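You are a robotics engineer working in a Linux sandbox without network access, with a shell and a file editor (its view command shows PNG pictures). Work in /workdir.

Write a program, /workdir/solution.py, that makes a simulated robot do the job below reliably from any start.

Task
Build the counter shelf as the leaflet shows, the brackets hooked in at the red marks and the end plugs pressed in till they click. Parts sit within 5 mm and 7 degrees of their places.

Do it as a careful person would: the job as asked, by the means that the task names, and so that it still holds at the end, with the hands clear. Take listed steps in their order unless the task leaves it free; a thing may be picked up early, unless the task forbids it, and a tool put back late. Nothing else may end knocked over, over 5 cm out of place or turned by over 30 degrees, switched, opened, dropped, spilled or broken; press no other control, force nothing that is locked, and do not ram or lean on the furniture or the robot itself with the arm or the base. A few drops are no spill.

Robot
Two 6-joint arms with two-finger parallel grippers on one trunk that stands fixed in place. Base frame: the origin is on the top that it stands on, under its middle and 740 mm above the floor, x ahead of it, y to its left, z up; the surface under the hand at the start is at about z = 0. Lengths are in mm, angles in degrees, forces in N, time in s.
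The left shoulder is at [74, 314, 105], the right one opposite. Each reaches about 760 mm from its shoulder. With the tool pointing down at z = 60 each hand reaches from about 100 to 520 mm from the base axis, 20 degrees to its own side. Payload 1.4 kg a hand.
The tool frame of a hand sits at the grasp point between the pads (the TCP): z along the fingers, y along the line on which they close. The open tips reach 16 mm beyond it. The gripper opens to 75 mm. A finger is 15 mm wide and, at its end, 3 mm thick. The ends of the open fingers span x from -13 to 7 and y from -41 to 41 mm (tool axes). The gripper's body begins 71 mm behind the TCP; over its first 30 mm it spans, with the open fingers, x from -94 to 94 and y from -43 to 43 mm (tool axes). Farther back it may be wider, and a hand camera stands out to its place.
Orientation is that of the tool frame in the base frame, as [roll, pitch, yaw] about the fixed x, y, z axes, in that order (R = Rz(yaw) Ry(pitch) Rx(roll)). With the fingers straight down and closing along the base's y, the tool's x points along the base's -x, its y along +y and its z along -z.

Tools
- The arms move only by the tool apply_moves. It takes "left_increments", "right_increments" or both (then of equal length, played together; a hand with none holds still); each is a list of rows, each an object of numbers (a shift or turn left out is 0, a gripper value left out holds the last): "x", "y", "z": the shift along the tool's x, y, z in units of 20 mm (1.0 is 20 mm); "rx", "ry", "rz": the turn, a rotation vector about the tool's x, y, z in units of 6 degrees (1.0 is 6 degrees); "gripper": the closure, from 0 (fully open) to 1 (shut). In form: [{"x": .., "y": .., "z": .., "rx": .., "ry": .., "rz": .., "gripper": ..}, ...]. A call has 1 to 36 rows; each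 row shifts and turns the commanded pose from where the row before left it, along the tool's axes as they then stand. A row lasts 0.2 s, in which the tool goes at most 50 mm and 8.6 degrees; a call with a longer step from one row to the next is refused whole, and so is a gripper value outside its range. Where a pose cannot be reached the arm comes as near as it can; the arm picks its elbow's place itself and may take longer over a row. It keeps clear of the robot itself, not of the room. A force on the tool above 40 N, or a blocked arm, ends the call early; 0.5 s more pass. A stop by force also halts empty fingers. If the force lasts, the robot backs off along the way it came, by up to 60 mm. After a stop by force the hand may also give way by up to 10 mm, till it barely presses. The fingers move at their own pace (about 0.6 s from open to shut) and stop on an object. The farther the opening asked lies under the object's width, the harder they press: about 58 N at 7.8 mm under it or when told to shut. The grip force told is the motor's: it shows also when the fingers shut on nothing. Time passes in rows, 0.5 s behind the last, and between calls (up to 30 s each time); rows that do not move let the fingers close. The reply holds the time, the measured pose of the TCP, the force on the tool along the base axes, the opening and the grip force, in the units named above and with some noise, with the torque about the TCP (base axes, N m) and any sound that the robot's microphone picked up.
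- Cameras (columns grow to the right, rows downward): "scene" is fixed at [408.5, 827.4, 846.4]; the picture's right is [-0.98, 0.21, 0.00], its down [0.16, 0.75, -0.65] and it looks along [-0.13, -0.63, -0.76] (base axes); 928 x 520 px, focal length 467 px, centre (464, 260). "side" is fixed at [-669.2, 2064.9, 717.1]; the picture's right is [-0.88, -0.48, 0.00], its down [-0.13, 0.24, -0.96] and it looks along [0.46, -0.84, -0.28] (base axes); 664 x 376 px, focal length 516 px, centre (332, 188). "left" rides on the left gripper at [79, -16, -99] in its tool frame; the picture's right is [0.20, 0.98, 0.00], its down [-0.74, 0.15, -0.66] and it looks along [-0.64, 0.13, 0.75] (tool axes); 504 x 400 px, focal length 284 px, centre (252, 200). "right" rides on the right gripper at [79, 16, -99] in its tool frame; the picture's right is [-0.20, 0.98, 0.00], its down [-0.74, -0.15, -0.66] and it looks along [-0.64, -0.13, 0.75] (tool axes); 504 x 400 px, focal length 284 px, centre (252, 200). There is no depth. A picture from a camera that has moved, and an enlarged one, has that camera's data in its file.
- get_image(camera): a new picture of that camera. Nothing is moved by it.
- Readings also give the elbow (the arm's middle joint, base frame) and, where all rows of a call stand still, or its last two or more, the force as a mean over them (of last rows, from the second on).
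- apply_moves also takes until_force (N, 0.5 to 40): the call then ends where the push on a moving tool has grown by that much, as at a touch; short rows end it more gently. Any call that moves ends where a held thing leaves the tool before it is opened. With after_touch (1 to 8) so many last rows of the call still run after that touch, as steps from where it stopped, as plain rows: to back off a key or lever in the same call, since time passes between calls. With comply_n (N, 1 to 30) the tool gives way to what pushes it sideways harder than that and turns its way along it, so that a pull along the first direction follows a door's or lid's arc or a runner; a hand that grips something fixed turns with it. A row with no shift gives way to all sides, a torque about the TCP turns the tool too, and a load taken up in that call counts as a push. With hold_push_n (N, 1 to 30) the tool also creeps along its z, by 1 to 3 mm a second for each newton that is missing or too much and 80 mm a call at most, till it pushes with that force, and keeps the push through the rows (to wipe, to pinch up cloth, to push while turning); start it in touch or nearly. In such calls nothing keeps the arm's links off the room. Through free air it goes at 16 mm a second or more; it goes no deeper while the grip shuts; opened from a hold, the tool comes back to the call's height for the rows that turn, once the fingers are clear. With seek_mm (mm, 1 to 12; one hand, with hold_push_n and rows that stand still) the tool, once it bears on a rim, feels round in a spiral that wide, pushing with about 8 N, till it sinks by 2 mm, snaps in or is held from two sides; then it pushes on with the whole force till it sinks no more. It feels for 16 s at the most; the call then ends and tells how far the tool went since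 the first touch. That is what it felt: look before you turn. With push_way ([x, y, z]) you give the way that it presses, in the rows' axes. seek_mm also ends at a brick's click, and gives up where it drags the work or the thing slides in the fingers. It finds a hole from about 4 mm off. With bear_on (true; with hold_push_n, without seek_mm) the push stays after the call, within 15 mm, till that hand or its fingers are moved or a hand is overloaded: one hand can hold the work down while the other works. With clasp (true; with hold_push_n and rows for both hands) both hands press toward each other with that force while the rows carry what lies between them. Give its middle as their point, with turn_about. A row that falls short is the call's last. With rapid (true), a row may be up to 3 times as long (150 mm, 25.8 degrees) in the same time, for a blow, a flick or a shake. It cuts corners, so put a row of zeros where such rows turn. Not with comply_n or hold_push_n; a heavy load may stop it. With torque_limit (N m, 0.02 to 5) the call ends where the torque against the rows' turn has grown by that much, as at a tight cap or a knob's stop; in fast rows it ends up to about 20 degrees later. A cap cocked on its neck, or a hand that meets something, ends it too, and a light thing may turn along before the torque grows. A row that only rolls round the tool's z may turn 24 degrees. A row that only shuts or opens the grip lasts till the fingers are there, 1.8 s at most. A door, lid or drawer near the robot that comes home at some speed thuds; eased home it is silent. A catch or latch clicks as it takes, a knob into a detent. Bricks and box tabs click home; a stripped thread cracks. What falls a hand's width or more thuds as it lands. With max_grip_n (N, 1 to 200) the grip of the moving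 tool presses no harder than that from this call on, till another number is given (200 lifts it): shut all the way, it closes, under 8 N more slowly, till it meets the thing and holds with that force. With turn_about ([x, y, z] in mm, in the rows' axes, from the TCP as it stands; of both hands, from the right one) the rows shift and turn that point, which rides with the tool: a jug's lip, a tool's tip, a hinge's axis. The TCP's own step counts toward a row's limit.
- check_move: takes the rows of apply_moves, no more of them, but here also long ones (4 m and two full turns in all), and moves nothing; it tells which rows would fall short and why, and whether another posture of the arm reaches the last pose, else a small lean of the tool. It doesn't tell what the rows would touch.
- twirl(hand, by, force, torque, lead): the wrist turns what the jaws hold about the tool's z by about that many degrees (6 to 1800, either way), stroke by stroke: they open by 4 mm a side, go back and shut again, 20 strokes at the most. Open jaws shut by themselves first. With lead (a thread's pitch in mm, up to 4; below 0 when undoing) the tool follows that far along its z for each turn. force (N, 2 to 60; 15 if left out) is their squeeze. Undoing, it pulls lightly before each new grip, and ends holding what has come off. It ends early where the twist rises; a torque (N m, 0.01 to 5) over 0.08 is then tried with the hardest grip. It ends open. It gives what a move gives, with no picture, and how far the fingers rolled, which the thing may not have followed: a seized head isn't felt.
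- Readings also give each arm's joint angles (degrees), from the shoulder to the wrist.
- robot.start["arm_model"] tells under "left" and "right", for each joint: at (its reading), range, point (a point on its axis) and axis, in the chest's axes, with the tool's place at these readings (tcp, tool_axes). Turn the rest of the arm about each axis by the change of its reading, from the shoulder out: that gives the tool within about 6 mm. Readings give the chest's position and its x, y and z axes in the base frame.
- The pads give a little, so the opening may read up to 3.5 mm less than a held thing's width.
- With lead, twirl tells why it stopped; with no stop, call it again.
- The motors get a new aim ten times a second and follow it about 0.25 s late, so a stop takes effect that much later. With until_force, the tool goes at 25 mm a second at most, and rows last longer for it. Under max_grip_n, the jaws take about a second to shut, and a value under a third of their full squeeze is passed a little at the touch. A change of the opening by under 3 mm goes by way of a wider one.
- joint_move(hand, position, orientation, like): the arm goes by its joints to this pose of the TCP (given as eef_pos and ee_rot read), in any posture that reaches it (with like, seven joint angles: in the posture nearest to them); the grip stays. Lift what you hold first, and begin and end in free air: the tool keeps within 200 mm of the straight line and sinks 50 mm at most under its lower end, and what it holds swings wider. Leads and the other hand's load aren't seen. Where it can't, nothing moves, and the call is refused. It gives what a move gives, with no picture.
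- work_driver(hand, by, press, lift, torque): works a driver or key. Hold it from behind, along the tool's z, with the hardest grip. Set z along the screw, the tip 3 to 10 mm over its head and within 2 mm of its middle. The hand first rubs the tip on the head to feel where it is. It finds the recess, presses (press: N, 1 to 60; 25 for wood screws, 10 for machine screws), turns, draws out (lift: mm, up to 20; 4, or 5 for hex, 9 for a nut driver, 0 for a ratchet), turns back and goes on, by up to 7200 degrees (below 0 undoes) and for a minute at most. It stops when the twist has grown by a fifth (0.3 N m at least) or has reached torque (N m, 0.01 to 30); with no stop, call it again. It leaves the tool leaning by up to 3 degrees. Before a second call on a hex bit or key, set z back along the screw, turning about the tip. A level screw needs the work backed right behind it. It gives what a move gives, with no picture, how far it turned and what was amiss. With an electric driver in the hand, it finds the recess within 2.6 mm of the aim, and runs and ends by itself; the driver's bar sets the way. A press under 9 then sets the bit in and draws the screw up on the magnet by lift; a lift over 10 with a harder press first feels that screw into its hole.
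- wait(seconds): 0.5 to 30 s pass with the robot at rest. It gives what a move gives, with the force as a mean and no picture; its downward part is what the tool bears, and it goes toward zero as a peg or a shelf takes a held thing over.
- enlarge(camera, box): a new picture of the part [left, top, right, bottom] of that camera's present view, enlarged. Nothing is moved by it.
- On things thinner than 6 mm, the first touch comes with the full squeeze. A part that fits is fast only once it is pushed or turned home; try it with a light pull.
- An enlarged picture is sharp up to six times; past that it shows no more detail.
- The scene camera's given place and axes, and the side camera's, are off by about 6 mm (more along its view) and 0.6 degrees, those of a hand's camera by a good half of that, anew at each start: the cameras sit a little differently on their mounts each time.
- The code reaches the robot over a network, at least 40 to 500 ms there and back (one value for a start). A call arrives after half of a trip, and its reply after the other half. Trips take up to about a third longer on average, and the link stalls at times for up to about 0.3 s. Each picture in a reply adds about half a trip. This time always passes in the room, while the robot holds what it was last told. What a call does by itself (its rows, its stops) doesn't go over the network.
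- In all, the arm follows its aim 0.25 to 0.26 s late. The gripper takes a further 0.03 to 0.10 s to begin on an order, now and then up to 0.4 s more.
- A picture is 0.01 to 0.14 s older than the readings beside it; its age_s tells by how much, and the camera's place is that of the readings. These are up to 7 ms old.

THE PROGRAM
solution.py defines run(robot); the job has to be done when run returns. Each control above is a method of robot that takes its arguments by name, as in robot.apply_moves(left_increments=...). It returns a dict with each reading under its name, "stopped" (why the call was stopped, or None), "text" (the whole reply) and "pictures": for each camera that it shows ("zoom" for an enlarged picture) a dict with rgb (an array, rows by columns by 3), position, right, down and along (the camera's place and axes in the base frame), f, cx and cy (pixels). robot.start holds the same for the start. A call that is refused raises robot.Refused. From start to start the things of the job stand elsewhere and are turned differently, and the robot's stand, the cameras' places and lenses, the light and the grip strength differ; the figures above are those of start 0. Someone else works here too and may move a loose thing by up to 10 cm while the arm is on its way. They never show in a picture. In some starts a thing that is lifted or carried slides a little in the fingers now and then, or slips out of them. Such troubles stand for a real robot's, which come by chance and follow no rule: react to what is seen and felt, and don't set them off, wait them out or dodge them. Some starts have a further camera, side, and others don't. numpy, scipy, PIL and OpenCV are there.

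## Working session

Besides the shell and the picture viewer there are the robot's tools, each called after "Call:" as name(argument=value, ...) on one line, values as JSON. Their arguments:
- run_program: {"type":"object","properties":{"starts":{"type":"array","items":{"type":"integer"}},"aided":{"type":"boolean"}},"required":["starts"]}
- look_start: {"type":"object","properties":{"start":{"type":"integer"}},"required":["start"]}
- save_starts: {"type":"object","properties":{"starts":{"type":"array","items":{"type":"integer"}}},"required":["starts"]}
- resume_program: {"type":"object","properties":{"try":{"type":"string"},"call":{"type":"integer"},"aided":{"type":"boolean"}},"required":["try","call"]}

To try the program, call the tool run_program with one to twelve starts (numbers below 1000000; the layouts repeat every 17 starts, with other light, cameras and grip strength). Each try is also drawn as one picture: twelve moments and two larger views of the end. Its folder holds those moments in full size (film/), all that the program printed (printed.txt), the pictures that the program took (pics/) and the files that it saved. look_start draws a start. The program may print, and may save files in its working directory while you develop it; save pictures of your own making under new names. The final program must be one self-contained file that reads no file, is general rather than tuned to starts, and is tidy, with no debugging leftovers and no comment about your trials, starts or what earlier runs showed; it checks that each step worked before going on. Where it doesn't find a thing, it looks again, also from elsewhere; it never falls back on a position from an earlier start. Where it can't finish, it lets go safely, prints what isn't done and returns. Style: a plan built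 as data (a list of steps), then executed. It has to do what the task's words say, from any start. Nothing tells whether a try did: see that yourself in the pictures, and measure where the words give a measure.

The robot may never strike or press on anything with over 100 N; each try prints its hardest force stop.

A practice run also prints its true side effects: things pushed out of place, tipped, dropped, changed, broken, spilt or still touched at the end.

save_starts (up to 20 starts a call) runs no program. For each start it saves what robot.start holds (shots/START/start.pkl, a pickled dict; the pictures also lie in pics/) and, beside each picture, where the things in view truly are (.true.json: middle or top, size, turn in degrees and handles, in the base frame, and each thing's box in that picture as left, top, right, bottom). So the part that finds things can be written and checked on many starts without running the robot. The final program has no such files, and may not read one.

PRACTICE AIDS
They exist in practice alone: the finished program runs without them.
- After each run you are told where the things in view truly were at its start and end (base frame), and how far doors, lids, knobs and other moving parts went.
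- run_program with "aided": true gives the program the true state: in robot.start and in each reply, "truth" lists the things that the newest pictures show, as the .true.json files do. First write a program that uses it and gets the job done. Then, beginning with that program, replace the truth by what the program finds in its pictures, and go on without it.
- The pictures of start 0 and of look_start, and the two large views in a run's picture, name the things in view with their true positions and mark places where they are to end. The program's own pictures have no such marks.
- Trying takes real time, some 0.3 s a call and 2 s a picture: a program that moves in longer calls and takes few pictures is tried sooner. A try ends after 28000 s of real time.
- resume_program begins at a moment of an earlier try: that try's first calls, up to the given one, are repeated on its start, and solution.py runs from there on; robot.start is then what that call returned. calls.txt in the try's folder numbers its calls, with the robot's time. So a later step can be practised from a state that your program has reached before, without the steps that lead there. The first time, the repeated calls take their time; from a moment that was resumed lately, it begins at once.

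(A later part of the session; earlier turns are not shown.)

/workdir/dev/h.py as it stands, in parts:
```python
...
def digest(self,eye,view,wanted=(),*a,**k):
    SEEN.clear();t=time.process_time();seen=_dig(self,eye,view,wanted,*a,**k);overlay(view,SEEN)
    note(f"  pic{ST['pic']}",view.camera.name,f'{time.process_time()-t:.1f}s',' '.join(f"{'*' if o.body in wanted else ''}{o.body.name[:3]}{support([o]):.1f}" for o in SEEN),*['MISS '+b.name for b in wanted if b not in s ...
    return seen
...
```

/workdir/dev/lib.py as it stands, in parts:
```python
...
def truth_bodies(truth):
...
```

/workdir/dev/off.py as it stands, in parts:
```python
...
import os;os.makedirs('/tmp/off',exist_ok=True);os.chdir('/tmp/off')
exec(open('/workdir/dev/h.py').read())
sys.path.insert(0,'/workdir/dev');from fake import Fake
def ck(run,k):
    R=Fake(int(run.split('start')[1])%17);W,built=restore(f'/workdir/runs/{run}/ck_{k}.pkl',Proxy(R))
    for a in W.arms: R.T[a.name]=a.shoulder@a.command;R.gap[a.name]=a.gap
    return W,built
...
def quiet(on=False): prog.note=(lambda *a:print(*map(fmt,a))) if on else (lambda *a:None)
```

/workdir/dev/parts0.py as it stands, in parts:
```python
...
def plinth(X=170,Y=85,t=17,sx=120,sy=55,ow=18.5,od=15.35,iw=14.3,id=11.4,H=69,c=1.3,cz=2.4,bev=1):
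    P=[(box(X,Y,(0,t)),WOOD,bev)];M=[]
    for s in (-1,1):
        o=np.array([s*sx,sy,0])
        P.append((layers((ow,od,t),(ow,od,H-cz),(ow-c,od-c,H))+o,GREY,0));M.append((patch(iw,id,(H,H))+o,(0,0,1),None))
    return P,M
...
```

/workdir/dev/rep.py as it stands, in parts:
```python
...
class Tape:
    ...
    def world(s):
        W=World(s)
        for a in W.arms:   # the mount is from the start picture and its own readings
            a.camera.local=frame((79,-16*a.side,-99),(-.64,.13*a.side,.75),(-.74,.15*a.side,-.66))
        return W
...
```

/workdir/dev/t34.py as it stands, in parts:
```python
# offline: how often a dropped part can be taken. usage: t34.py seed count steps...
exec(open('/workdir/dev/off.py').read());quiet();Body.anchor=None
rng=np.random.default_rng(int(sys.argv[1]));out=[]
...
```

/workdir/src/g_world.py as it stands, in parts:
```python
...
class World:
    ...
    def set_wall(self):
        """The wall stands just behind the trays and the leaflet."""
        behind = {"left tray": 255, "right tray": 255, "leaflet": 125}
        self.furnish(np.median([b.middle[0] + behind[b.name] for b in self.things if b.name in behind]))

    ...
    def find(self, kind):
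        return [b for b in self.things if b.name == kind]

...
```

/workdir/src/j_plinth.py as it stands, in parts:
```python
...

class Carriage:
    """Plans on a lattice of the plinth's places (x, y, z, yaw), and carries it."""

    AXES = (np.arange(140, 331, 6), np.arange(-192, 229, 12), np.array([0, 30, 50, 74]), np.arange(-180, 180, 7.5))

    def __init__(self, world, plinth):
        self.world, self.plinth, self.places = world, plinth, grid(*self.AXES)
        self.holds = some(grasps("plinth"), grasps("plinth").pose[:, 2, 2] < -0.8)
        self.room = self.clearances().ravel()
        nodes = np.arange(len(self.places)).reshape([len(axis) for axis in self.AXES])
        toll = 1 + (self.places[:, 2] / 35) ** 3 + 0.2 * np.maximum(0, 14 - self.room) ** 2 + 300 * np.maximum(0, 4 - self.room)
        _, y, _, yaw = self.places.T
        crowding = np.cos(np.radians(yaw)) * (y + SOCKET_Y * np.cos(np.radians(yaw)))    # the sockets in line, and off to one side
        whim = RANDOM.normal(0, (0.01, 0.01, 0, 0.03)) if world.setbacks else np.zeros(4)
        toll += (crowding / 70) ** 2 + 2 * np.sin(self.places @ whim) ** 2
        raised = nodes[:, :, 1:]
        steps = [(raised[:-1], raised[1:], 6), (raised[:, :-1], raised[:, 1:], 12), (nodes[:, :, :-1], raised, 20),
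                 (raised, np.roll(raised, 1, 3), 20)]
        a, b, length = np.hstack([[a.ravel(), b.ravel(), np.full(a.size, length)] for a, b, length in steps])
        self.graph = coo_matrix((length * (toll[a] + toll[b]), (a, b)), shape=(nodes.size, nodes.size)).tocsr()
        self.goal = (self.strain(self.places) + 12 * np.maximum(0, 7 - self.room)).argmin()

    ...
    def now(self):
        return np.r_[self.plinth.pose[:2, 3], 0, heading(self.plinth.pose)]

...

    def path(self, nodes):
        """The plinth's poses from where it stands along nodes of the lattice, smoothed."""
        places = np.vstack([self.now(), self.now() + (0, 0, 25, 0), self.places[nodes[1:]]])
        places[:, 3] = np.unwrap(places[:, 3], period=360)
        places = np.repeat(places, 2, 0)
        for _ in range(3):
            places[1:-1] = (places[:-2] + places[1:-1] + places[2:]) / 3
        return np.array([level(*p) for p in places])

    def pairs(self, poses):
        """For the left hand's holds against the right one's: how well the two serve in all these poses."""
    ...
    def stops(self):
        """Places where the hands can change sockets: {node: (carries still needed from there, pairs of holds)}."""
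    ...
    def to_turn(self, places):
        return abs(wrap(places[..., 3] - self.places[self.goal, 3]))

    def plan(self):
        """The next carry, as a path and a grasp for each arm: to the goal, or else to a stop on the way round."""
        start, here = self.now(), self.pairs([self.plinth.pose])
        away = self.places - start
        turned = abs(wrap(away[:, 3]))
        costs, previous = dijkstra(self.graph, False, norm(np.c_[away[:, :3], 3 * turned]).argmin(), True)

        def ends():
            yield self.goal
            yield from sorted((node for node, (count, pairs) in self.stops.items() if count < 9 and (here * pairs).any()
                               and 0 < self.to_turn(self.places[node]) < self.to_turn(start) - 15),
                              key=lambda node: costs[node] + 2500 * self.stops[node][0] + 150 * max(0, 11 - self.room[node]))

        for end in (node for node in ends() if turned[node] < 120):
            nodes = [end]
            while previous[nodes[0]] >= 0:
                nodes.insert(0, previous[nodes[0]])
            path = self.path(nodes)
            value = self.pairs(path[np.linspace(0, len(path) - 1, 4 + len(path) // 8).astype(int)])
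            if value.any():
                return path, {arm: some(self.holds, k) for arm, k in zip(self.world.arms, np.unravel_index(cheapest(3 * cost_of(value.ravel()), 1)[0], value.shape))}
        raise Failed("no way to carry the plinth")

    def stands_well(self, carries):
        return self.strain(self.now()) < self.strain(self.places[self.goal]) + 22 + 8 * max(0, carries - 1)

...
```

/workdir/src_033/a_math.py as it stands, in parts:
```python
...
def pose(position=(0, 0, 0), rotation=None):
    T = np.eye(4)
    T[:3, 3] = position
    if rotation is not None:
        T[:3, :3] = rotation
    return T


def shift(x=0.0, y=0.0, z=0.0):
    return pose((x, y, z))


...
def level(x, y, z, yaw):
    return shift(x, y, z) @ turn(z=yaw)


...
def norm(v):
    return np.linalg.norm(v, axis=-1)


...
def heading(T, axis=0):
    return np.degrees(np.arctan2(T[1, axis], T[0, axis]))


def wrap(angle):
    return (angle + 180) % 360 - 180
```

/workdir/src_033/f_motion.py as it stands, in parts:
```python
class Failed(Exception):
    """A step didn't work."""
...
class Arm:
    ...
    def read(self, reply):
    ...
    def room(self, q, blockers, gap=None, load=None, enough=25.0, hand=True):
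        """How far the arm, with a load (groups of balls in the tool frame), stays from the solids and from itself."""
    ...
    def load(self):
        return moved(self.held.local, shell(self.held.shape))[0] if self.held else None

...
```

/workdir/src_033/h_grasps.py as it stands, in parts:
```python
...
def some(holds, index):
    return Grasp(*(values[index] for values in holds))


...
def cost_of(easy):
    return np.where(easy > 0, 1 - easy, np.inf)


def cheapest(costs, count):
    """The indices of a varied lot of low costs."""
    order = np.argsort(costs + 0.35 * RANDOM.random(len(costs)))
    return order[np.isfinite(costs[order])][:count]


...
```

```bash
cd /workdir; cat src/k_plan.py; cat src/h_grasps.py
```

```text
# ---------------------------------------------------------------------------
# The plan
# ---------------------------------------------------------------------------

def in_the_way(world, part):
    """Whether a long part lies so close to another loose one that it had better go first."""
    others = [b for b in world.things if b.name in ("bracket", "board", "rail") and b.name != part.name and not world.is_built(b)]
    return part.name in ("board", "rail") and bool(others) and clearance(shell(part.shape), part.pose, solids(others), 30.0)[0] < 26


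def choose(world, step, place, built):
    """The best trip to a place for any of the loose parts."""
    world.set_wall()
    parts = [b for b in world.find(step.kind) if b not in built.values()]
    parts = sorted([b for b in parts if world.holder(b)] or parts, key=lambda b: norm(b.middle - place[:3, 3]) - 1000 * in_the_way(world, b))
    best = Trip(np.inf, np.inf, parts[RANDOM.integers(len(parts))])
    for margin in (11, 5, 0):
        if best.cost > ASIDE - 2:
            world.set_guard(margin)
            for part in parts:
                if best.cost > 1:
                    trip = Journey(world, part, place).best()
                    note(part.middle, trip.cost, trip.taking, [leg.arm.name for leg in trip.legs])
                    best = min(best, trip._replace(cost=trip.cost - 1.5 * in_the_way(world, part)), key=lambda t: t.cost)
    return best


def fetch(world, trip):
    """Gets a part into the hand that is to fit it, and gives whether it lies there as planned.

    A part that is hard to take is first drawn into the open, and one that can't be brought to its place is set aside.
    """
    part = trip.part
    drawing = trip.taking > 1.9 + 0.25 * world.setbacks and Drags(world, part).best(trip.taking - 0.7)
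    if drawing:
        drag(part, *drawing)
    if drawing or not trip.legs:
        raise Lost(part)
    for leg in trip.legs:
        world.mishaps.append(leg)
        planned = take(leg, part)
        world.mishaps.pop()
        if not planned:
            return False
    if trip.place is None:
        set_aside(leg.arm)
        raise Lost(part)
    return True


def fit_part(world, step, built):
    """Brings a part to its place and puts it in, unless one sits there already."""
    supports = [built[name] for name in step.on]
    place = site(step, supports)
    for part in world.find(step.kind):
        if not world.holder(part) and is_seated(part, place):
            world.belief.attach(part, bearer(supports))
            built[step.name] = part
            return
    trip = choose(world, step, place, built)
    if not fetch(world, trip):
        return
    leg = trip.legs[-1]
    world.mishaps.append(leg)
    fitting = Fitting(leg.arm, step, supports, trip.place)
    fitting.run()
    built[step.name] = trip.part
    if step.kind == "plug" and not any(fitting.press() for _ in range(3)):
        print(f"The {step.name} is in, but no click was heard.")
    for arm in (leg.arm.other, leg.arm):
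        park(arm)


# on: the steps whose parts bear this one; offset: its place from them; spots: what to watch, from its place
Step = collections.namedtuple("Step", "name action kind on offset spots", defaults=[(), None, None])
FOOT, HOOKS, STEM = grid(0, 0, 56), grid(0, -5, -15), grid(0, 0, 5)
ENDS, PEGS = grid((-SOCKET_X, SOCKET_X), -10, 5), grid((-PEG_X, PEG_X), 0, 4)
PLAN = [
    Step("plinth", set_plinth, "plinth"),
    Step("left upright", fit_part, "upright", ["plinth"], (-SOCKET_X, SOCKET_Y, PLINTH_TOP), FOOT),
    Step("right upright", fit_part, "upright", ["plinth"], (SOCKET_X, SOCKET_Y, PLINTH_TOP), FOOT),
    Step("lower left bracket", fit_part, "bracket", ["left upright"], (0, -10, 102), HOOKS),
    Step("lower right bracket", fit_part, "bracket", ["right upright"], (0, -10, 102), HOOKS),
    Step("lower board", fit_part, "board", ["lower left bracket", "lower right bracket"], (0, -50, 0), ENDS),
    Step("lower rail", fit_part, "rail", ["lower board"], (0, HOLE_Y, BOARD), PEGS),
    Step("upper left bracket", fit_part, "bracket", ["left upright"], (0, -10, 230), HOOKS),
    Step("upper right bracket", fit_part, "bracket", ["right upright"], (0, -10, 230), HOOKS),
    Step("upper board", fit_part, "board", ["upper left bracket", "upper right bracket"], (0, -50, 0), ENDS),
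    Step("upper rail", fit_part, "rail", ["upper board"], (0, HOLE_Y, BOARD), PEGS),
    Step("left plug", fit_part, "plug", ["left upright"], (0, 0, 280), STEM),
    Step("right plug", fit_part, "plug", ["right upright"], (0, 0, 280), STEM),
]
ATTEMPTS, SETBACKS = 30, 14


def get_ready(world):
    """Lifts the hands clear, and finds how their cameras sit."""
    for arm in world.arms:
        world.play({arm: arm.paced([arm.q, arm.posture(shift(z=45) @ arm.hand.pose)])})
        found = world.find_fingers(arm)
        park(arm)
        arm.realign()
        if not found:
            world.find_fingers(arm)


def recover(world, lost=(), clear=()):
    """After a mishap: puts down held parts of the kinds to clear and takes free hands away. Gives the parts to seek."""
    lost = list(lost)

    def attempt(action, *arguments):
        try:
            action(*arguments)
        except Failed:
            pass
        except Lost as loss:
            lost.extend(loss.args)

    attempt(lambda: world.call("wait", seconds=0.5))
    for arm in world.arms:
        if arm.held and arm.held.name in clear:
            lost.append(arm.held)
            attempt(set_aside, arm)
    for arm in world.arms:
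        if arm.shut and not arm.held:
            attempt(let_go, arm)
    lost = [b for b in world.things if b in lost and not world.holder(b) and not world.is_built(b)]
    for arm in world.arms * 2:
        if not arm.held:
            attempt(park, arm)
    fixtures = [b for b in world.things if b.name in FIXTURES[:3] and b not in lost]
    for eye in (world, *world.arms):
        attempt(world.look, eye, fixtures)
    for part in lost:
        if part in world.things:
            world.remove(part)
    world.lost += lost
    return lost


def do_step(world, step, built):
    """Tries a step till it is done. Gives whether it is."""
    lost, world.setbacks, world.mishaps = [], 0, []
    for attempt in range(ATTEMPTS):
        note("=====", step.name, attempt)
        try:
            if lost or all(b in built.values() for b in world.find(step.kind)):
                Survey(world).complete()
                lost = []
                for arm in world.arms:
                    park(arm)
            if all(b in built.values() for b in world.find(step.kind)):
                raise Failed(f"no {step.kind} is to be seen")
            step.action(world, step, built)
        except (Failed, Lost) as failure:
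            note("FAILED", failure)
            world.setbacks += 1
            lost = recover(world, failure.args if isinstance(failure, Lost) else (), ("upright", "rail", "plug") * (world.setbacks % 4 == 0))
        if step.name in built or world.setbacks == SETBACKS:
            break
    return step.name in built


def run(robot):
    world, built = World(robot), {}
    try:
        get_ready(world)
        all(do_step(world, step, built) for step in PLAN)
    except Failed as failure:
        print("Stopped:", failure)
    finally:
        recover(world, clear=PARTS)
        undone = [step.name for step in PLAN if step.name not in built]
        print("Not done: " + ", ".join(undone) + "." if undone else "The shelf is built.")
# ---------------------------------------------------------------------------
# Grasps: how a part can be held, and which holds suit a place
# ---------------------------------------------------------------------------

SPARE, BACK, LIFT = 18.0, 34.0, 40.0    # the extra opening, and how far the hand stands off and lifts
ASIDE = 20.0                            # the cost of having to lay a part down somehow and start afresh
# pose: the tool in the part's frame; firmness: up to 1; rough: whether the part settles between the pads as it will;
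# entry: the tool before the fingers shut; gape: more opening, for a finger that slides in under the part
Grasp = collections.namedtuple("Grasp", "pose width firmness rough entry gape", defaults=[1, False, None, 0])


def flush_grasps(kind):
    """The holds with both pads flat on the part."""
    shape = SHAPES[kind]
    pad = grid(range(-29, 8, 2), 1, range(-15, 16, 2))
    pad = pad[TIPS[1].depth(pad) < 0]
    body = np.vstack([shell(PALM), grouped(np.array([[79, 0, -100, 30.0], [-44, 0, -120, 35]]))])
    for axis, width, points in PARTS[kind].grips:
        closing, across = np.eye(3)[axis], np.eye(3)[(axis + 1) % 3]
        G = np.array([frame(point, rot(angle * closing) @ across, flip * closing) @ shift(z=-6)
                      for point in points for angle in range(0, 360, 5 if shape.radius < 30 else 10) for flip in (1, -1)])
        fingers = np.vstack([moved(shift(y=s * (width / 2 + 1.5)), shell(TIPS[s]))[0] for s in (-1, 1)])
        for T in G[(clearance(body, G, shape.planes) > 6) & (clearance(fingers, G, shape.planes) > 0.5)]:
            spots = [apply(T, pad * (1, s * (width / 2 - 0.7), 1)) for s in (-1, 1)]
            spots = min((p[shape.depth(p) < 0] for p in spots), key=len)
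            if len(spots) >= 12:
                lever = norm(np.cross(spots.mean(0) - shape.centre, closing))
                yield T, width, min(1, len(spots) / 80) ** 0.5 - lever * PARTS[kind].weight / 400, False, T, 0


def pinches(kind, up):
    """Rough holds from above on a part that lies flat."""
    for (axis, width, middle, height), flip, twist, lean, rock in itertools.product(
            PARTS[kind].flats, (1, -1), (0, -10, 10), range(-45, 46, 15), range(-24, 25, 8)):
        T = frame(middle, -up, rot(twist * up) @ np.multiply(flip, axis)) @ turn(x=rock) @ turn(y=lean) @ shift(z=-12)
        lowest = (apply(T, grid((-7, 7), (-width / 2 - SPARE / 2 - 3, width / 2 + SPARE / 2 + 3), 16)) @ up).min()
        overlap = height * np.cos(np.radians(rock)) - 1 - width * np.sin(np.radians(abs(rock)))
        if overlap > 4.5 and up @ (middle - SHAPES[kind].centre) > -1:
            T = shift(*up * (up @ middle + 4 - height / 2 - lowest)) @ T
            yield T, width, overlap / 12 - 0.7 - (abs(lean) + 2 * abs(twist) + width) / 150, True, T, 0


def scoops(up):
    """Rough holds on a board that lies flat: one finger slides in under a long edge, and lifts it on shutting."""
    for x, side, swing, pitch, flip in itertools.product(range(-72, 73, 18), (1, -1), range(-36, 37, 12), (14, 19, 25, 32), (1, -1)):
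        edge, inward = np.array([x, 48 * side, BOARD / 2]), rot(swing * up) @ (0, -side, 0)
        steep = frame(edge - up * (BOARD / 2 + 0.6) - inward * (4 + abs(swing) / 8), inward - np.tan(np.radians(pitch)) * up, flip * up)
        firmness = -0.1 - abs(x) / 200 - abs(swing) / 100
        yield frame(edge, inward, flip * up) @ shift(z=-5), BOARD, firmness, True, steep @ shift(y=37.5 * flip, z=-16), 75


@functools.cache
def grasps(kind, up=None):
    """The holds on a kind of part, as arrays; with the rough ones if it lies flat with this direction of its own up."""
    rough = [*pinches(kind, np.array(up)), *(scoops(np.array(up)) if kind == "board" else ())] if up else []
    return Grasp(*map(np.array, zip(*flush_grasps(kind), *rough)))


def flat_side(part):
    """The direction of its own that a part has up if it lies flat, else None."""
    thin = np.ptp(part.shape.corners, axis=0).argmin()
    return tuple(np.sign(part.pose[2, thin]) * np.eye(3)[thin]) if abs(part.pose[2, thin]) > 0.85 and part.parent is None else None


def holds_on(part):
    return grasps(part.name, flat_side(part) if part.name in ("bracket", "board", "rail") else None)


def some(holds, index):
    return Grasp(*(values[index] for values in holds))


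def ease(arm, holds, stations, blockers):
    """For each hold, how easy the hardest station is, from 0 (impossible) to 1.

    A station is (the part's pose, the extra opening, how far the hand stands back).
    """
    q = np.array([arm.posture(T @ holds.pose @ shift(z=-back)) for T, _, back in stations])
    slack = arm.leeway(q).min(0)
    room = np.where(slack > 2.5, 25.0, 0)
    for postures, (_, spare, back) in zip(q, stations):
        for width in np.unique(holds.width):
            part = np.nonzero((room > 1) & (holds.width == width))[0]
            if len(part):
                here = arm.room(postures[part], blockers, min(75, width + spare))
                room[part] = np.minimum(room[part], here - (2 if back == BACK else 0))
    easy = 0.65 * np.minimum(1, np.sqrt(abs(room) / 12)) + 0.35 * np.minimum(1, slack / 14)
    return np.where(room > 1, easy * np.minimum(1, slack / 8), 0)


def stretch(arm, tools):
    """What it costs to have the hand far out, or close to the other shoulder."""
    out = norm(tools[..., :2, 3] - arm.shoulder[:2, 3])
    near = norm(tools[..., :3, 3] - 166 * tools[..., :3, 2] - arm.other.shoulder[:3, 3])
    return np.clip((out - 480) / 100, 0, 1.5) + np.clip((290 - near) / 80, 0, 2)


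def grip_stations(T, spare=SPARE):
    return [(T, spare, back) for back in (0, BACK / 2, BACK)]


def way_in(kind, place):
    """The part's poses on its way to its place."""
    return [place @ shift(*offset) for offset, _, _ in PARTS[kind].way]


def lift_stations(T, spare=SPARE):
    return grip_stations(T, spare) + [(T, 0, 0), (shift(z=LIFT) @ T, 0, 0)]


def pick_ease(arm, holds, part, give=0):
    """For each hold: how easy it is to take, the tool's pose for that in the part's frame, and the extra opening.

    In a tight place the fingers open less, or come askew and let the part turn as they shut; give: the mm by which
    they may brush a tray.
    """
    trays = [b for b in arm.world.things if b.name in TRAYS]
    blockers = np.vstack([arm.world.blockers(arm, [part, *trays, *arm.other.bodies]), solids(trays) + (0, 0, 0, give)])
    best, entries, spares = np.zeros(len(holds.pose)), holds.entry.copy(), np.full(len(holds.pose), SPARE)
    hinges = unit(np.cross(part.pose[2, :3], holds.pose[:, :3, 1]))
    for tilt, spare in ((0, SPARE), (0, 11), (0, 7), (10, 14), (-10, 14), (20, 16), (-20, 16), (30, SPARE), (-30, SPARE)):
        if best.max() < 0.6 and (not tilt or PARTS[part.name].weight < 1):
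            poses = spun(holds.entry, np.c_[0 * hinges, tilt * hinges], np.zeros(3))
            easy = ease(arm, holds._replace(pose=poses, width=holds.width + holds.gape), lift_stations(part.pose, spare), blockers)
            easy *= (1 - abs(tilt) / 50 - (SPARE - spare) ** 2 / 300) * ~(holds.rough & bool(tilt))
            better = easy > best
            best[better], entries[better], spares[better] = easy[better], poses[better], spare
    return best, entries, spares + holds.gape


def place_ease(arm, holds, kind, place, without=()):
    """For each of the part's equal turns, and each hold."""
    blockers = arm.world.blockers(arm, [*without, *arm.other.bodies])
    places = [place @ turn(z=angle) for angle in PARTS[kind].turns]
    return np.array([ease(arm, holds, [(W, 0, 0) for W in way_in(kind, T)] + grip_stations(T), blockers) for T in places]) * ~holds.rough


def cost_of(easy):
    return np.where(easy > 0, 1 - easy, np.inf)


def cheapest(costs, count):
    """The indices of a varied lot of low costs."""
    order = np.argsort(costs + 0.35 * RANDOM.random(len(costs)))
    return order[np.isfinite(costs[order])][:count]


class Meetings:
    """Ways to pass a part from hand to hand in the air."""

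    def __init__(self, world, part, holds):
        self.world, self.part, self.holds = world, part, holds
        self.blockers = solids([world.table, world.room, world.guard] + [b for b in world.things if b is not part])
        T = frame(RANDOM.uniform((120, -220, 170), (400, 220, 440), (5000, 3)), *RANDOM.standard_normal((2, 5000, 3)))
        T = T @ shift(*-part.centre)
        self.places = T[clearance(shell(part.shape), T, self.blockers, 60) > 55][:2000]

    def reach(self, arm, index):
        return np.array([arm.leeway(arm.posture(self.places @ G)) for G in self.holds.pose[index]])

    def rate(self, arm, own, others):
        """For the arm's holds against the other arm's: how well the two go together, from 0 to 1."""
        holds, common = self.holds, (self.reach(arm, own) > 10) * 1.0 @ (self.reach(arm.other, others) > 10).T
        room = np.zeros(common.shape)
        for row, k in enumerate(own):
            hand = solids(arm.hand_at(holds.pose[k], holds.width[k] + SPARE) + arm.hand_at(holds.pose[k], holds.width[k])[2:])
            for width in np.unique(holds.width[others]):
                alike = (common[row] > 1) & (holds.width[others] == width)
                balls, G = arm.other.hand_balls(width + SPARE), holds.pose[others[alike]]
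                room[row, alike] = clearance(balls, G, hand)
        return np.where(room > 7, 0.7 * np.sqrt(abs(room) / 25) + 0.3 * np.minimum(1, common / 25), 0)

    def place(self, arm, own, other):
        """Where the part can be while the arm and the other one have these holds, or None."""
        pair, holds = ((arm, own), (arm.other, other)), self.holds
        slack = np.minimum(*(self.reach(a, [k])[0] for a, k in pair))
        for T in self.places[cheapest(cost_of((slack > 7) * np.minimum(slack / 25, 1)) + self.places[:, 2, 3] / 500, 25)]:
            postures = [a.posture(np.array([T @ holds.pose[k] @ shift(z=-b) for b in (0, BACK / 2, BACK, BACK + 15)])) for a, k in pair]
            if all(a.leeway(q).min() > 4 and a.room(q, self.blockers, holds.width[k] + SPARE).min() > 22
                   and a.apart(q, a.other.ghost(p[0], holds.width[j]), holds.width[k] + SPARE).min() > 6
                   and a.room(q, solids([Body("part", self.part.shape, T)]), hand=False).min() > 15
                   for (a, k), (_, j), q, p in zip(pair, pair[::-1], postures, postures[::-1])):
                return T


# A leg of a part's journey: the arm takes it with a grasp, where it lies (at is None), from the other hand, or after
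# it has been put down; entry and spare: the tool's pose and the extra opening before the fingers shut
Leg = collections.namedtuple("Leg", "arm grasp entry spare at rests", defaults=[SPARE, None, False])
# taking: the cost of the first leg alone; place: where the part goes, in the turn that suits; None to set it aside
Trip = collections.namedtuple("Trip", "cost taking part legs place", defaults=[(), None])


class Journey:
    """Finds the best way to bring a part to a place: directly, by putting it down once, or from hand to hand."""

    def __init__(self, world, part, place):
        self.world, self.part, self.place = world, part, place
        holds, holder = holds_on(part), world.holder(part)
        if holder:
            own = (inv(part.local), holder.gap + 0.5, 1, holder.rough, inv(part.local), 0)
            holds = Grasp(*(np.concatenate([[value], rest]) for value, rest in zip(own, holds)))
        self.holds, self.starts, self.ends, self.turns, self.entries = holds, {}, {}, {}, {}
        for arm in world.arms:
            if holder:
                self.starts[arm] = cost_of((np.arange(len(holds.pose)) == 0) * (arm is holder))
                self.entries[arm] = holds.pose, 0 * holds.width + SPARE
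            else:
                taking, entries, spares = pick_ease(arm, holds, part, np.clip(world.setbacks - 2, 0, 4))
                askew = norm(rotvec(np.linalg.solve(entries, holds.pose)))
                eyes = (part.pose @ entries @ shift(z=-BACK) @ arm.camera.local)[:, :3, 3]
                blind = hidden(part.middle, eyes, screens([b for b in world.things if b is not part]))
                self.starts[arm] = cost_of(taking) + self.drawbacks(arm, part.pose) + askew / 25 + 15 * blind / part.shape.radius
                self.entries[arm] = entries, spares
            turns = np.array(PARTS[part.name].turns)
            costs = 1.5 * cost_of(place_ease(arm, holds, part.name, place, [part])) + [self.drawbacks(arm, place @ turn(z=a)) for a in turns]
            self.ends[arm], self.turns[arm] = costs.min(0), turns[costs.argmin(0)]

    def drawbacks(self, arm, T):
        """What each hold costs on the part at a pose; more if it is like one with which this step went wrong."""
        holds, mishaps = self.holds, [leg.grasp.pose for leg in self.world.mishaps if leg.arm is arm]
        blame = sum(0.2 + 0.7 * np.exp(-(abs(holds.pose - G) * (1, 1, 1, 0.02)).sum((1, 2)) ** 2) for G in mishaps)
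        return 0.7 * (1 - holds.firmness) + stretch(arm, T @ holds.pose) + blame + 0.08 * RANDOM.random(len(holds.pose))

    def meetings(self):
        return Meetings(self.world, self.part, self.holds)

    def direct(self, arm):
        cost = self.starts[arm] + self.ends[arm]
        yield cost.min(), [(arm, cost.argmin())]

    def by_table(self, arm):
        """Only a plug stands well on the table."""
        first = cheapest(self.starts[arm], 12)
        if self.part.name != "plug" or not len(first):
            return
        places = np.array([shift(x, y, 10) @ turn(z=a) for x, y, a in RANDOM.uniform((120, -500, 0), (420, 550, 360), (800, 3))])
        others = solids([self.world.room] + [b for b in self.world.things if b is not self.part])
        places = places[(clearance(shell(self.part.shape), places, others, 30) > 28) & (self.world.beyond(places[:, :3, 3]) < -60)]

        def there(hand, index, costs):
            holds = some(self.holds, np.tile(index, len(places)))
            holds = holds._replace(pose=np.repeat(places, len(index), 0) @ holds.pose)
            easy = ease(hand, holds, lift_stations(np.eye(4)), self.world.blockers(hand, [self.part, *hand.other.bodies]))
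            return (cost_of(easy) + stretch(hand, holds.pose)).reshape(len(places), -1) + costs[index]

        before = there(arm, first, self.starts[arm])
        for taker in self.world.arms:
            last = cheapest(self.ends[taker] + cost_of(self.holds.pose[:, 2, 2] < -0.55), 16)
            if len(last):
                after = there(taker, last, self.ends[taker])
                k = (before.min(1) + after.min(1)).argmin()
                yield before[k].min() + after[k].min() + 0.3, [(arm, first[before[k].argmin()]), (taker, last[after[k].argmin()], places[k], True)]

    def across(self, arm):
        first, last = cheapest(self.starts[arm], 30), cheapest(self.ends[arm.other], 50)
        if len(first) and len(last):
            cost = self.starts[arm][first, None] + self.ends[arm.other][last] + cost_of(self.meetings.rate(arm, first, last)) + 1
            for i, j in zip(*np.unravel_index(cheapest(cost.ravel(), 12), cost.shape)):
                at = self.meetings.place(arm, first[i], last[j])
                if at is not None:
                    yield cost[i, j], [(arm, first[i]), (arm.other, last[j], at)]
                    return

    def there_and_back(self, arm):
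        first, last = cheapest(self.starts[arm], 20), cheapest(self.ends[arm], 20)
        if len(first) and len(last):
            weakness = 0.5 * (1 - self.holds.firmness) + cost_of(~self.holds.rough)
            middle = cheapest(0.6 * weakness, 200)
            before, after = (cost_of(self.meetings.rate(arm, own, middle)) + costs[own, None]
                             for own, costs in ((first, self.starts[arm]), (last, self.ends[arm])))
            cost = before.min(0) + after.min(0) + weakness[middle] + 2
            for m in cheapest(cost, 12):
                i, j = first[before[:, m].argmin()], last[after[:, m].argmin()]
                at = [self.meetings.place(arm, k, middle[m]) for k in (i, j)]
                if at[0] is not None and at[1] is not None:
                    yield cost[m], [(arm, i), (arm.other, middle[m], at[0]), (arm, j, at[1])]
                    return

    def aside(self, arm):
        yield self.starts[arm].min() + ASIDE, [(arm, self.starts[arm].argmin())]

    def best(self):
        """The cheapest trip; its cost is infinite if there is none."""
        cost, legs = np.inf, None
        for way, enough in ((self.direct, 1.4), (self.by_table, 1.8), (self.across, 2.9), (self.there_and_back, ASIDE), (self.aside, np.inf)):
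            cost, legs = min([(cost, legs)] + [found for arm in self.world.arms for found in way(arm)], key=lambda f: f[0])
            if cost < enough:
                (arm, k), *later = legs
                taking, plan = self.starts[arm][k], [Leg(arm, some(self.holds, k), *(values[k] for values in self.entries[arm]))]
                for arm, k, *rest in later:
                    plan.append(Leg(arm, some(self.holds, k), self.holds.pose[k], SPARE, *rest))
                return Trip(cost, taking, self.part, plan, self.place @ turn(z=self.turns[arm][k]) if cost < ASIDE else None)
        return Trip(cost, cost, self.part)


class Drags:
    """Ways to bring a part that lies in a bad place into the open with shut fingertips, set on its top or behind it."""

    def __init__(self, world, part):
        self.world, self.part = world, part
        self.blockers = {arm: world.blockers(arm, [part, *arm.other.bodies]) for arm in world.arms}
        things = [b for b in world.things if b is not part]
        others = solids([world.room, world.guard, *(arm.links[0] for arm in world.arms), *things])
        ways = np.arange(0, 261, 4)[:, None, None] * np.array([turn(z=angle)[:3, 0] for angle in range(0, 360, 5)])
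        room = clearance(shell(part.shape), shifts(ways + (0, 0, 2.5)) @ part.pose, others, 30.0).reshape(ways.shape[:2])
        free = (np.minimum.accumulate(room) > min(room[0, 0], 1) - 1.5) & (norm(ways) > 15)
        outside = world.beyond(apply(part.pose, part.shape.corners) + ways[:, :, None]).max(2)
        free &= outside <= max(0, outside[0, 0])
        index = cheapest(-room[free] / 120, 50)
        self.ways = ways[free][index]
        self.ends = shifts(self.ways) @ part.pose
        if len(index) and apply(part.pose, part.shape.corners)[:, 2].max() > np.ptp(part.shape.corners, axis=0).min() + 12:
            low = [b for b in things if apply(b.pose, b.shape.corners)[:, 2].min() < part.middle[2]]
            self.ends = settled(part.shape, self.ends, [b for b in low if b.name != "upright"] + [world.plates])
        self.costs = np.minimum([self.pick_cost(T) for T in self.ends], 4) + norm(self.ways) / 800 - room[free][index] / 300

    def pick_cost(self, T):
        """What it would cost to take the part at a pose."""
        holds, costs = holds_on(Body(self.part.name, self.part.shape, T)), []
        weakness = 0.7 * (1 - holds.firmness) + norm(rotvec(np.linalg.solve(holds.entry, holds.pose))) / 25
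        for arm in self.world.arms:
            within = (arm.leeway(arm.posture(T @ holds.entry)) > 3) & ((T @ holds.entry)[:, 2, 2] < 0.2)
            index = np.concatenate([cheapest(cost_of(within & (holds.rough == rough)) + 0.2 * weakness, 40) for rough in (False, True)])
            if len(index):
                tools = Grasp(T @ holds.entry[index], (holds.width + holds.gape)[index])
                easy = ease(arm, tools, lift_stations(np.eye(4)), self.blockers[arm])
                costs += list(cost_of(easy) + stretch(arm, tools.pose) + weakness[index])
        return min(costs, default=np.inf)

    def touches(self, way, count=600):
        """Poses of the tool that would move the part along a way, the push at each, and what they cost."""
        shape, T, ahead = self.part.shape, self.part.pose, unit(way)
        points, normals = apply(T, shape.skin), shape.skin_normal @ T[:3, :3].T
        levers, behind = points - apply(T, shape.skin.mean(0)), normals @ ahead < -0.65
        top = (normals[:, 2] > 0.6) & (normals @ ahead < 0.75) & ~behind
        costs = abs(np.cross(levers, ahead)[:, 2]) / 20 + np.where(top, abs(levers @ ahead - 0.3 * (levers @ ahead).max()) / 25 + 0.3, 0)
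        k = RANDOM.choice(np.concatenate([cheapest(cost_of(kind) + costs, 12) for kind in (top, behind)]), count)
        spots = points[k] - np.outer(behind[k], 11 * ahead + (0, 0, 3))
        tools = frame(spots, RANDOM.normal((0, 0, -1), (0.5, 0.5, 0), (count, 3)), RANDOM.standard_normal((count, 3))) @ shift(z=-16)
        room = [clearance(self.world.arms[0].hand_balls(0), tools @ shift(z=-back), solids([self.part])) for back in (5, 15, BACK)]
        return tools, -4 * normals[k] * top[k, None], costs[k] + cost_of(np.min(room, 0) > 0) + tools[:, 2, 2]

    def best(self, below):
        """The arm, its tool in the part's frame, its push, the way and the part's pose after it, for the drag that leaves the
        cheapest pick; or None."""
        for k in cheapest(np.where(self.costs < below, 3 * self.costs, np.inf), 12):
            way, (tools, pushes, costs) = self.ways[k], self.touches(self.ways[k])
            stations = [(shift(*share * way), 0, back) for share, back in ((0, BACK), (0, 0), (0.33, 0), (0.67, 0), (1, 0), (1, BACK))]
            costs = costs + [cost_of(ease(arm, Grasp(tools, 0 * pushes[:, 0]), stations, self.blockers[arm])) + stretch(arm, tools)
                             for arm in self.world.arms]
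            if costs.min() < np.inf:
                side, j = np.unravel_index(costs.argmin(), costs.shape)
                return self.world.arms[side], inv(self.part.pose) @ tools[j], pushes[j], way, self.ends[k]
```

```bash
cd /workdir; export OMP_NUM_THREADS=1; cat > /tmp/e.py <<'EOF'
import sys; sys.path.insert(0,'/workdir/dev'); from rp import rep
rep('j_pl','''        toll = 1 + (self.places[:, 2] / 35) ** 3 + 0.2 * np.maximum(0, 14 - self.room) ** 2 + 300 * np.maximum(0, 4 - self.room)
        _, y, _, yaw = self.places.T
        crowding = np.cos(np.radians(yaw)) * (y + SOCKET_Y * np.cos(np.radians(yaw)))    # the sockets in line, and off to one side
        whim = RANDOM.normal(0, (0.01, 0.01, 0, 0.03)) if world.setbacks else np.zeros(4)
        toll += (crowding / 70) ** 2 + 2 * np.sin(self.places @ whim) ** 2
''','''        _, y, z, yaw = self.places.T
        crowding = np.cos(np.radians(yaw)) * (y + SOCKET_Y * np.cos(np.radians(yaw)))    # the sockets in line, and off to one side
        self.toll = 1 + (z / 35) ** 3 + (crowding / 70) ** 2 + 0.2 * np.maximum(0, 14 - self.room) ** 2 + 300 * np.maximum(0, 4 - self.room)
''',
'''        a, b, length = np.hstack([[a.ravel(), b.ravel(), np.full(a.size, length)] for a, b, length in steps])
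        self.graph = coo_matrix((length * (toll[a] + toll[b]), (a, b)), shape=(nodes.size, nodes.size)).tocsr()
''','''        steps = np.hstack([[a.ravel(), b.ravel(), np.full(a.size, length)] for a, b, length in steps])
        self.steps = steps[:, self.room[steps[:2]].min(0) > -8]
''',
'''    def path(self, nodes):
        """The plinth's poses from where it stands along nodes of the lattice, smoothed."""
        places''','''    def spread(self, toll):
        """The cost of getting to each node from where the plinth stands, and the node before it."""
        a, b, length = self.steps
        graph = coo_matrix((length * (toll[a] + toll[b]), (a, b)), shape=2 * toll.shape)
        return dijkstra(graph, False, self.distances(self.now()).argmin(), True)

    def distances(self, place):
        away = self.places - place
        return norm(np.c_[away[:, :3], 2 * wrap(away[:, 3])])

    def path(self, end, previous):
        """The plinth's poses from where it stands to a node, smoothed."""
        nodes = [end]
        while previous[nodes[0]] >= 0:
            nodes.insert(0, previous[nodes[0]])
        places''')
s=open('/workdir/src/j_plinth.py').read()
a=s.index('    def plan(self):');b=s.index('    def stands_well')
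s=s[:a]+'''    def way(self, end, pairs):
        """A path to a node and a grasp for each arm, out of these pairs of holds; or None. It bends round where the arms can't follow."""
        toll = self.toll.copy()
        for _ in range(7 if pairs.any() else 0):
            path = self.path(end, self.spread(toll)[1])
            poses = path[np.linspace(0, len(path) - 1, 4 + len(path) // 8).astype(int)]
            value = self.pairs(poses)
            if value.any() and self.room[[self.distances(place_of(T)).argmin() for T in poses[2:]]].min() > 0:
                best = np.unravel_index(cheapest(3 * cost_of(value.ravel()), 1)[0], value.shape)
                return path, {arm: some(self.holds, k) for arm, k in zip(self.world.arms, best)}
            shares = np.array([(pairs * self.pairs([T]) > 0).sum() for T in poses[1:-1]])
            for T in poses[1:-1][shares == shares.min()]:
                toll += 25 * np.exp(-(self.distances(place_of(T)) / 25) ** 2)

    def plan(self):
        """The next carry: to the goal, or else to a stop on the way round, or else to any free place nearby."""
        start, here = self.now(), self.pairs([self.plinth.pose])
        costs = self.spread(self.toll)[0] + cost_of(abs(wrap(self.places[:, 3] - start[3])) < 120)

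        def ends():
            yield self.goal
            yield from sorted((node for node, (count, _) in self.stops.items() if count < 9 and 0 < self.to_turn(self.places[node]) < self.to_turn(start) - 15),
                              key=lambda node: costs[node] + 2500 * self.stops[node][0] + 150 * max(0, 11 - self.room[node]))
            yield from cheapest(cost_of((self.places[:, 2] == 0) & (self.room > 6) & (abs(self.distances(start) - 90) < 50)) + costs / 1e5, 20)

        for end in (node for node in ends() if costs[node] < np.inf):
            found = self.way(end, here * self.pairs([level(*self.places[end])]))
            if found:
                return found
        raise Failed("no way to carry the plinth")

'''+s[b:]
s=s.replace('''class Carriage:''','''def place_of(T):
    return np.r_[T[:3, 3], heading(T)]


class Carriage:''').replace("return np.r_[self.plinth.pose[:2, 3], 0, heading(self.plinth.pose)]","return place_of(self.plinth.pose) * (1, 1, 0, 1)")
open('/workdir/src/j_plinth.py','w').write(s)
EOF
python3 /tmp/e.py
cat > /tmp/t.py <<'EOF'
exec(open('/workdir/dev/off.py').read());quiet()
W,built=ck('033_start134',0)
for b in truth_bodies(json.load(open('/workdir/shots/truth15.json'))): W.add(b.name,shift(1.5,0,0)@b.pose,(1,.3))
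if not W.find('leaflet'): W.add('leaflet',level(469.8,-30.8,0,-88),(1,1))
W.set_wall();(p,)=W.find('plinth')
for here_ in ((191.1,-22.1,0,75.5),(175,-105.9,0,15.1),(158.3,-143,0,-1.5)):
  p.pose=level(*here_);t=time.process_time();C=Carriage(W,p)
  for k in range(5):
    try: path,h=C.plan()
    except Failed: print('F');break
    print(here_,place_of(path[-1]).round(),path[:,2,3].max(),f'{time.process_time()-t:.1f}s', min(C.room[C.distances(place_of(T)).argmin()] for T in path[4:]));p.pose=path[-1]
    if C.stands_well(1):break
EOF
python3 /tmp/t.py 2>&1 | cut -c1-150
```

```text
(191.1, -22.1, 0, 75.5) [ 176. -108.    0.   15.] 30.0 3.6s 7.309204
(191.1, -22.1, 0, 75.5) [272.   0.   0. -90.] 50.0 4.3s 8.034386
(175, -105.9, 0, 15.1) [182. -72.   0.  53.] 30.0 30.8s 7.309204
(175, -105.9, 0, 15.1) [158. -36.   0.  82.] 30.0 31.5s 15.5
(175, -105.9, 0, 15.1) [206. -12.   0.  68.] 30.0 32.0s 15.787781
(175, -105.9, 0, 15.1) [212. -36.   0.  90.] 30.0 32.6s 21.0
(175, -105.9, 0, 15.1) [164. -24.   0.  98.] 30.0 33.0s 23.034386
(158.3, -143, 0, -1.5) [176. -72.   0.  45.] 30.0 39.9s 8.034386
(158.3, -143, 0, -1.5) [176.   0.   0.  60.] 30.0 40.6s 9.0
(158.3, -143, 0, -1.5) [176. -72.   0.  53.] 30.0 41.1s 14.673996
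(158.3, -143, 0, -1.5) [188. -60.   0.  90.] 30.0 41.7s 15.5
(158.3, -143, 0, -1.5) [152. -60.   0.  68.] 30.0 42.1s 13.0
```

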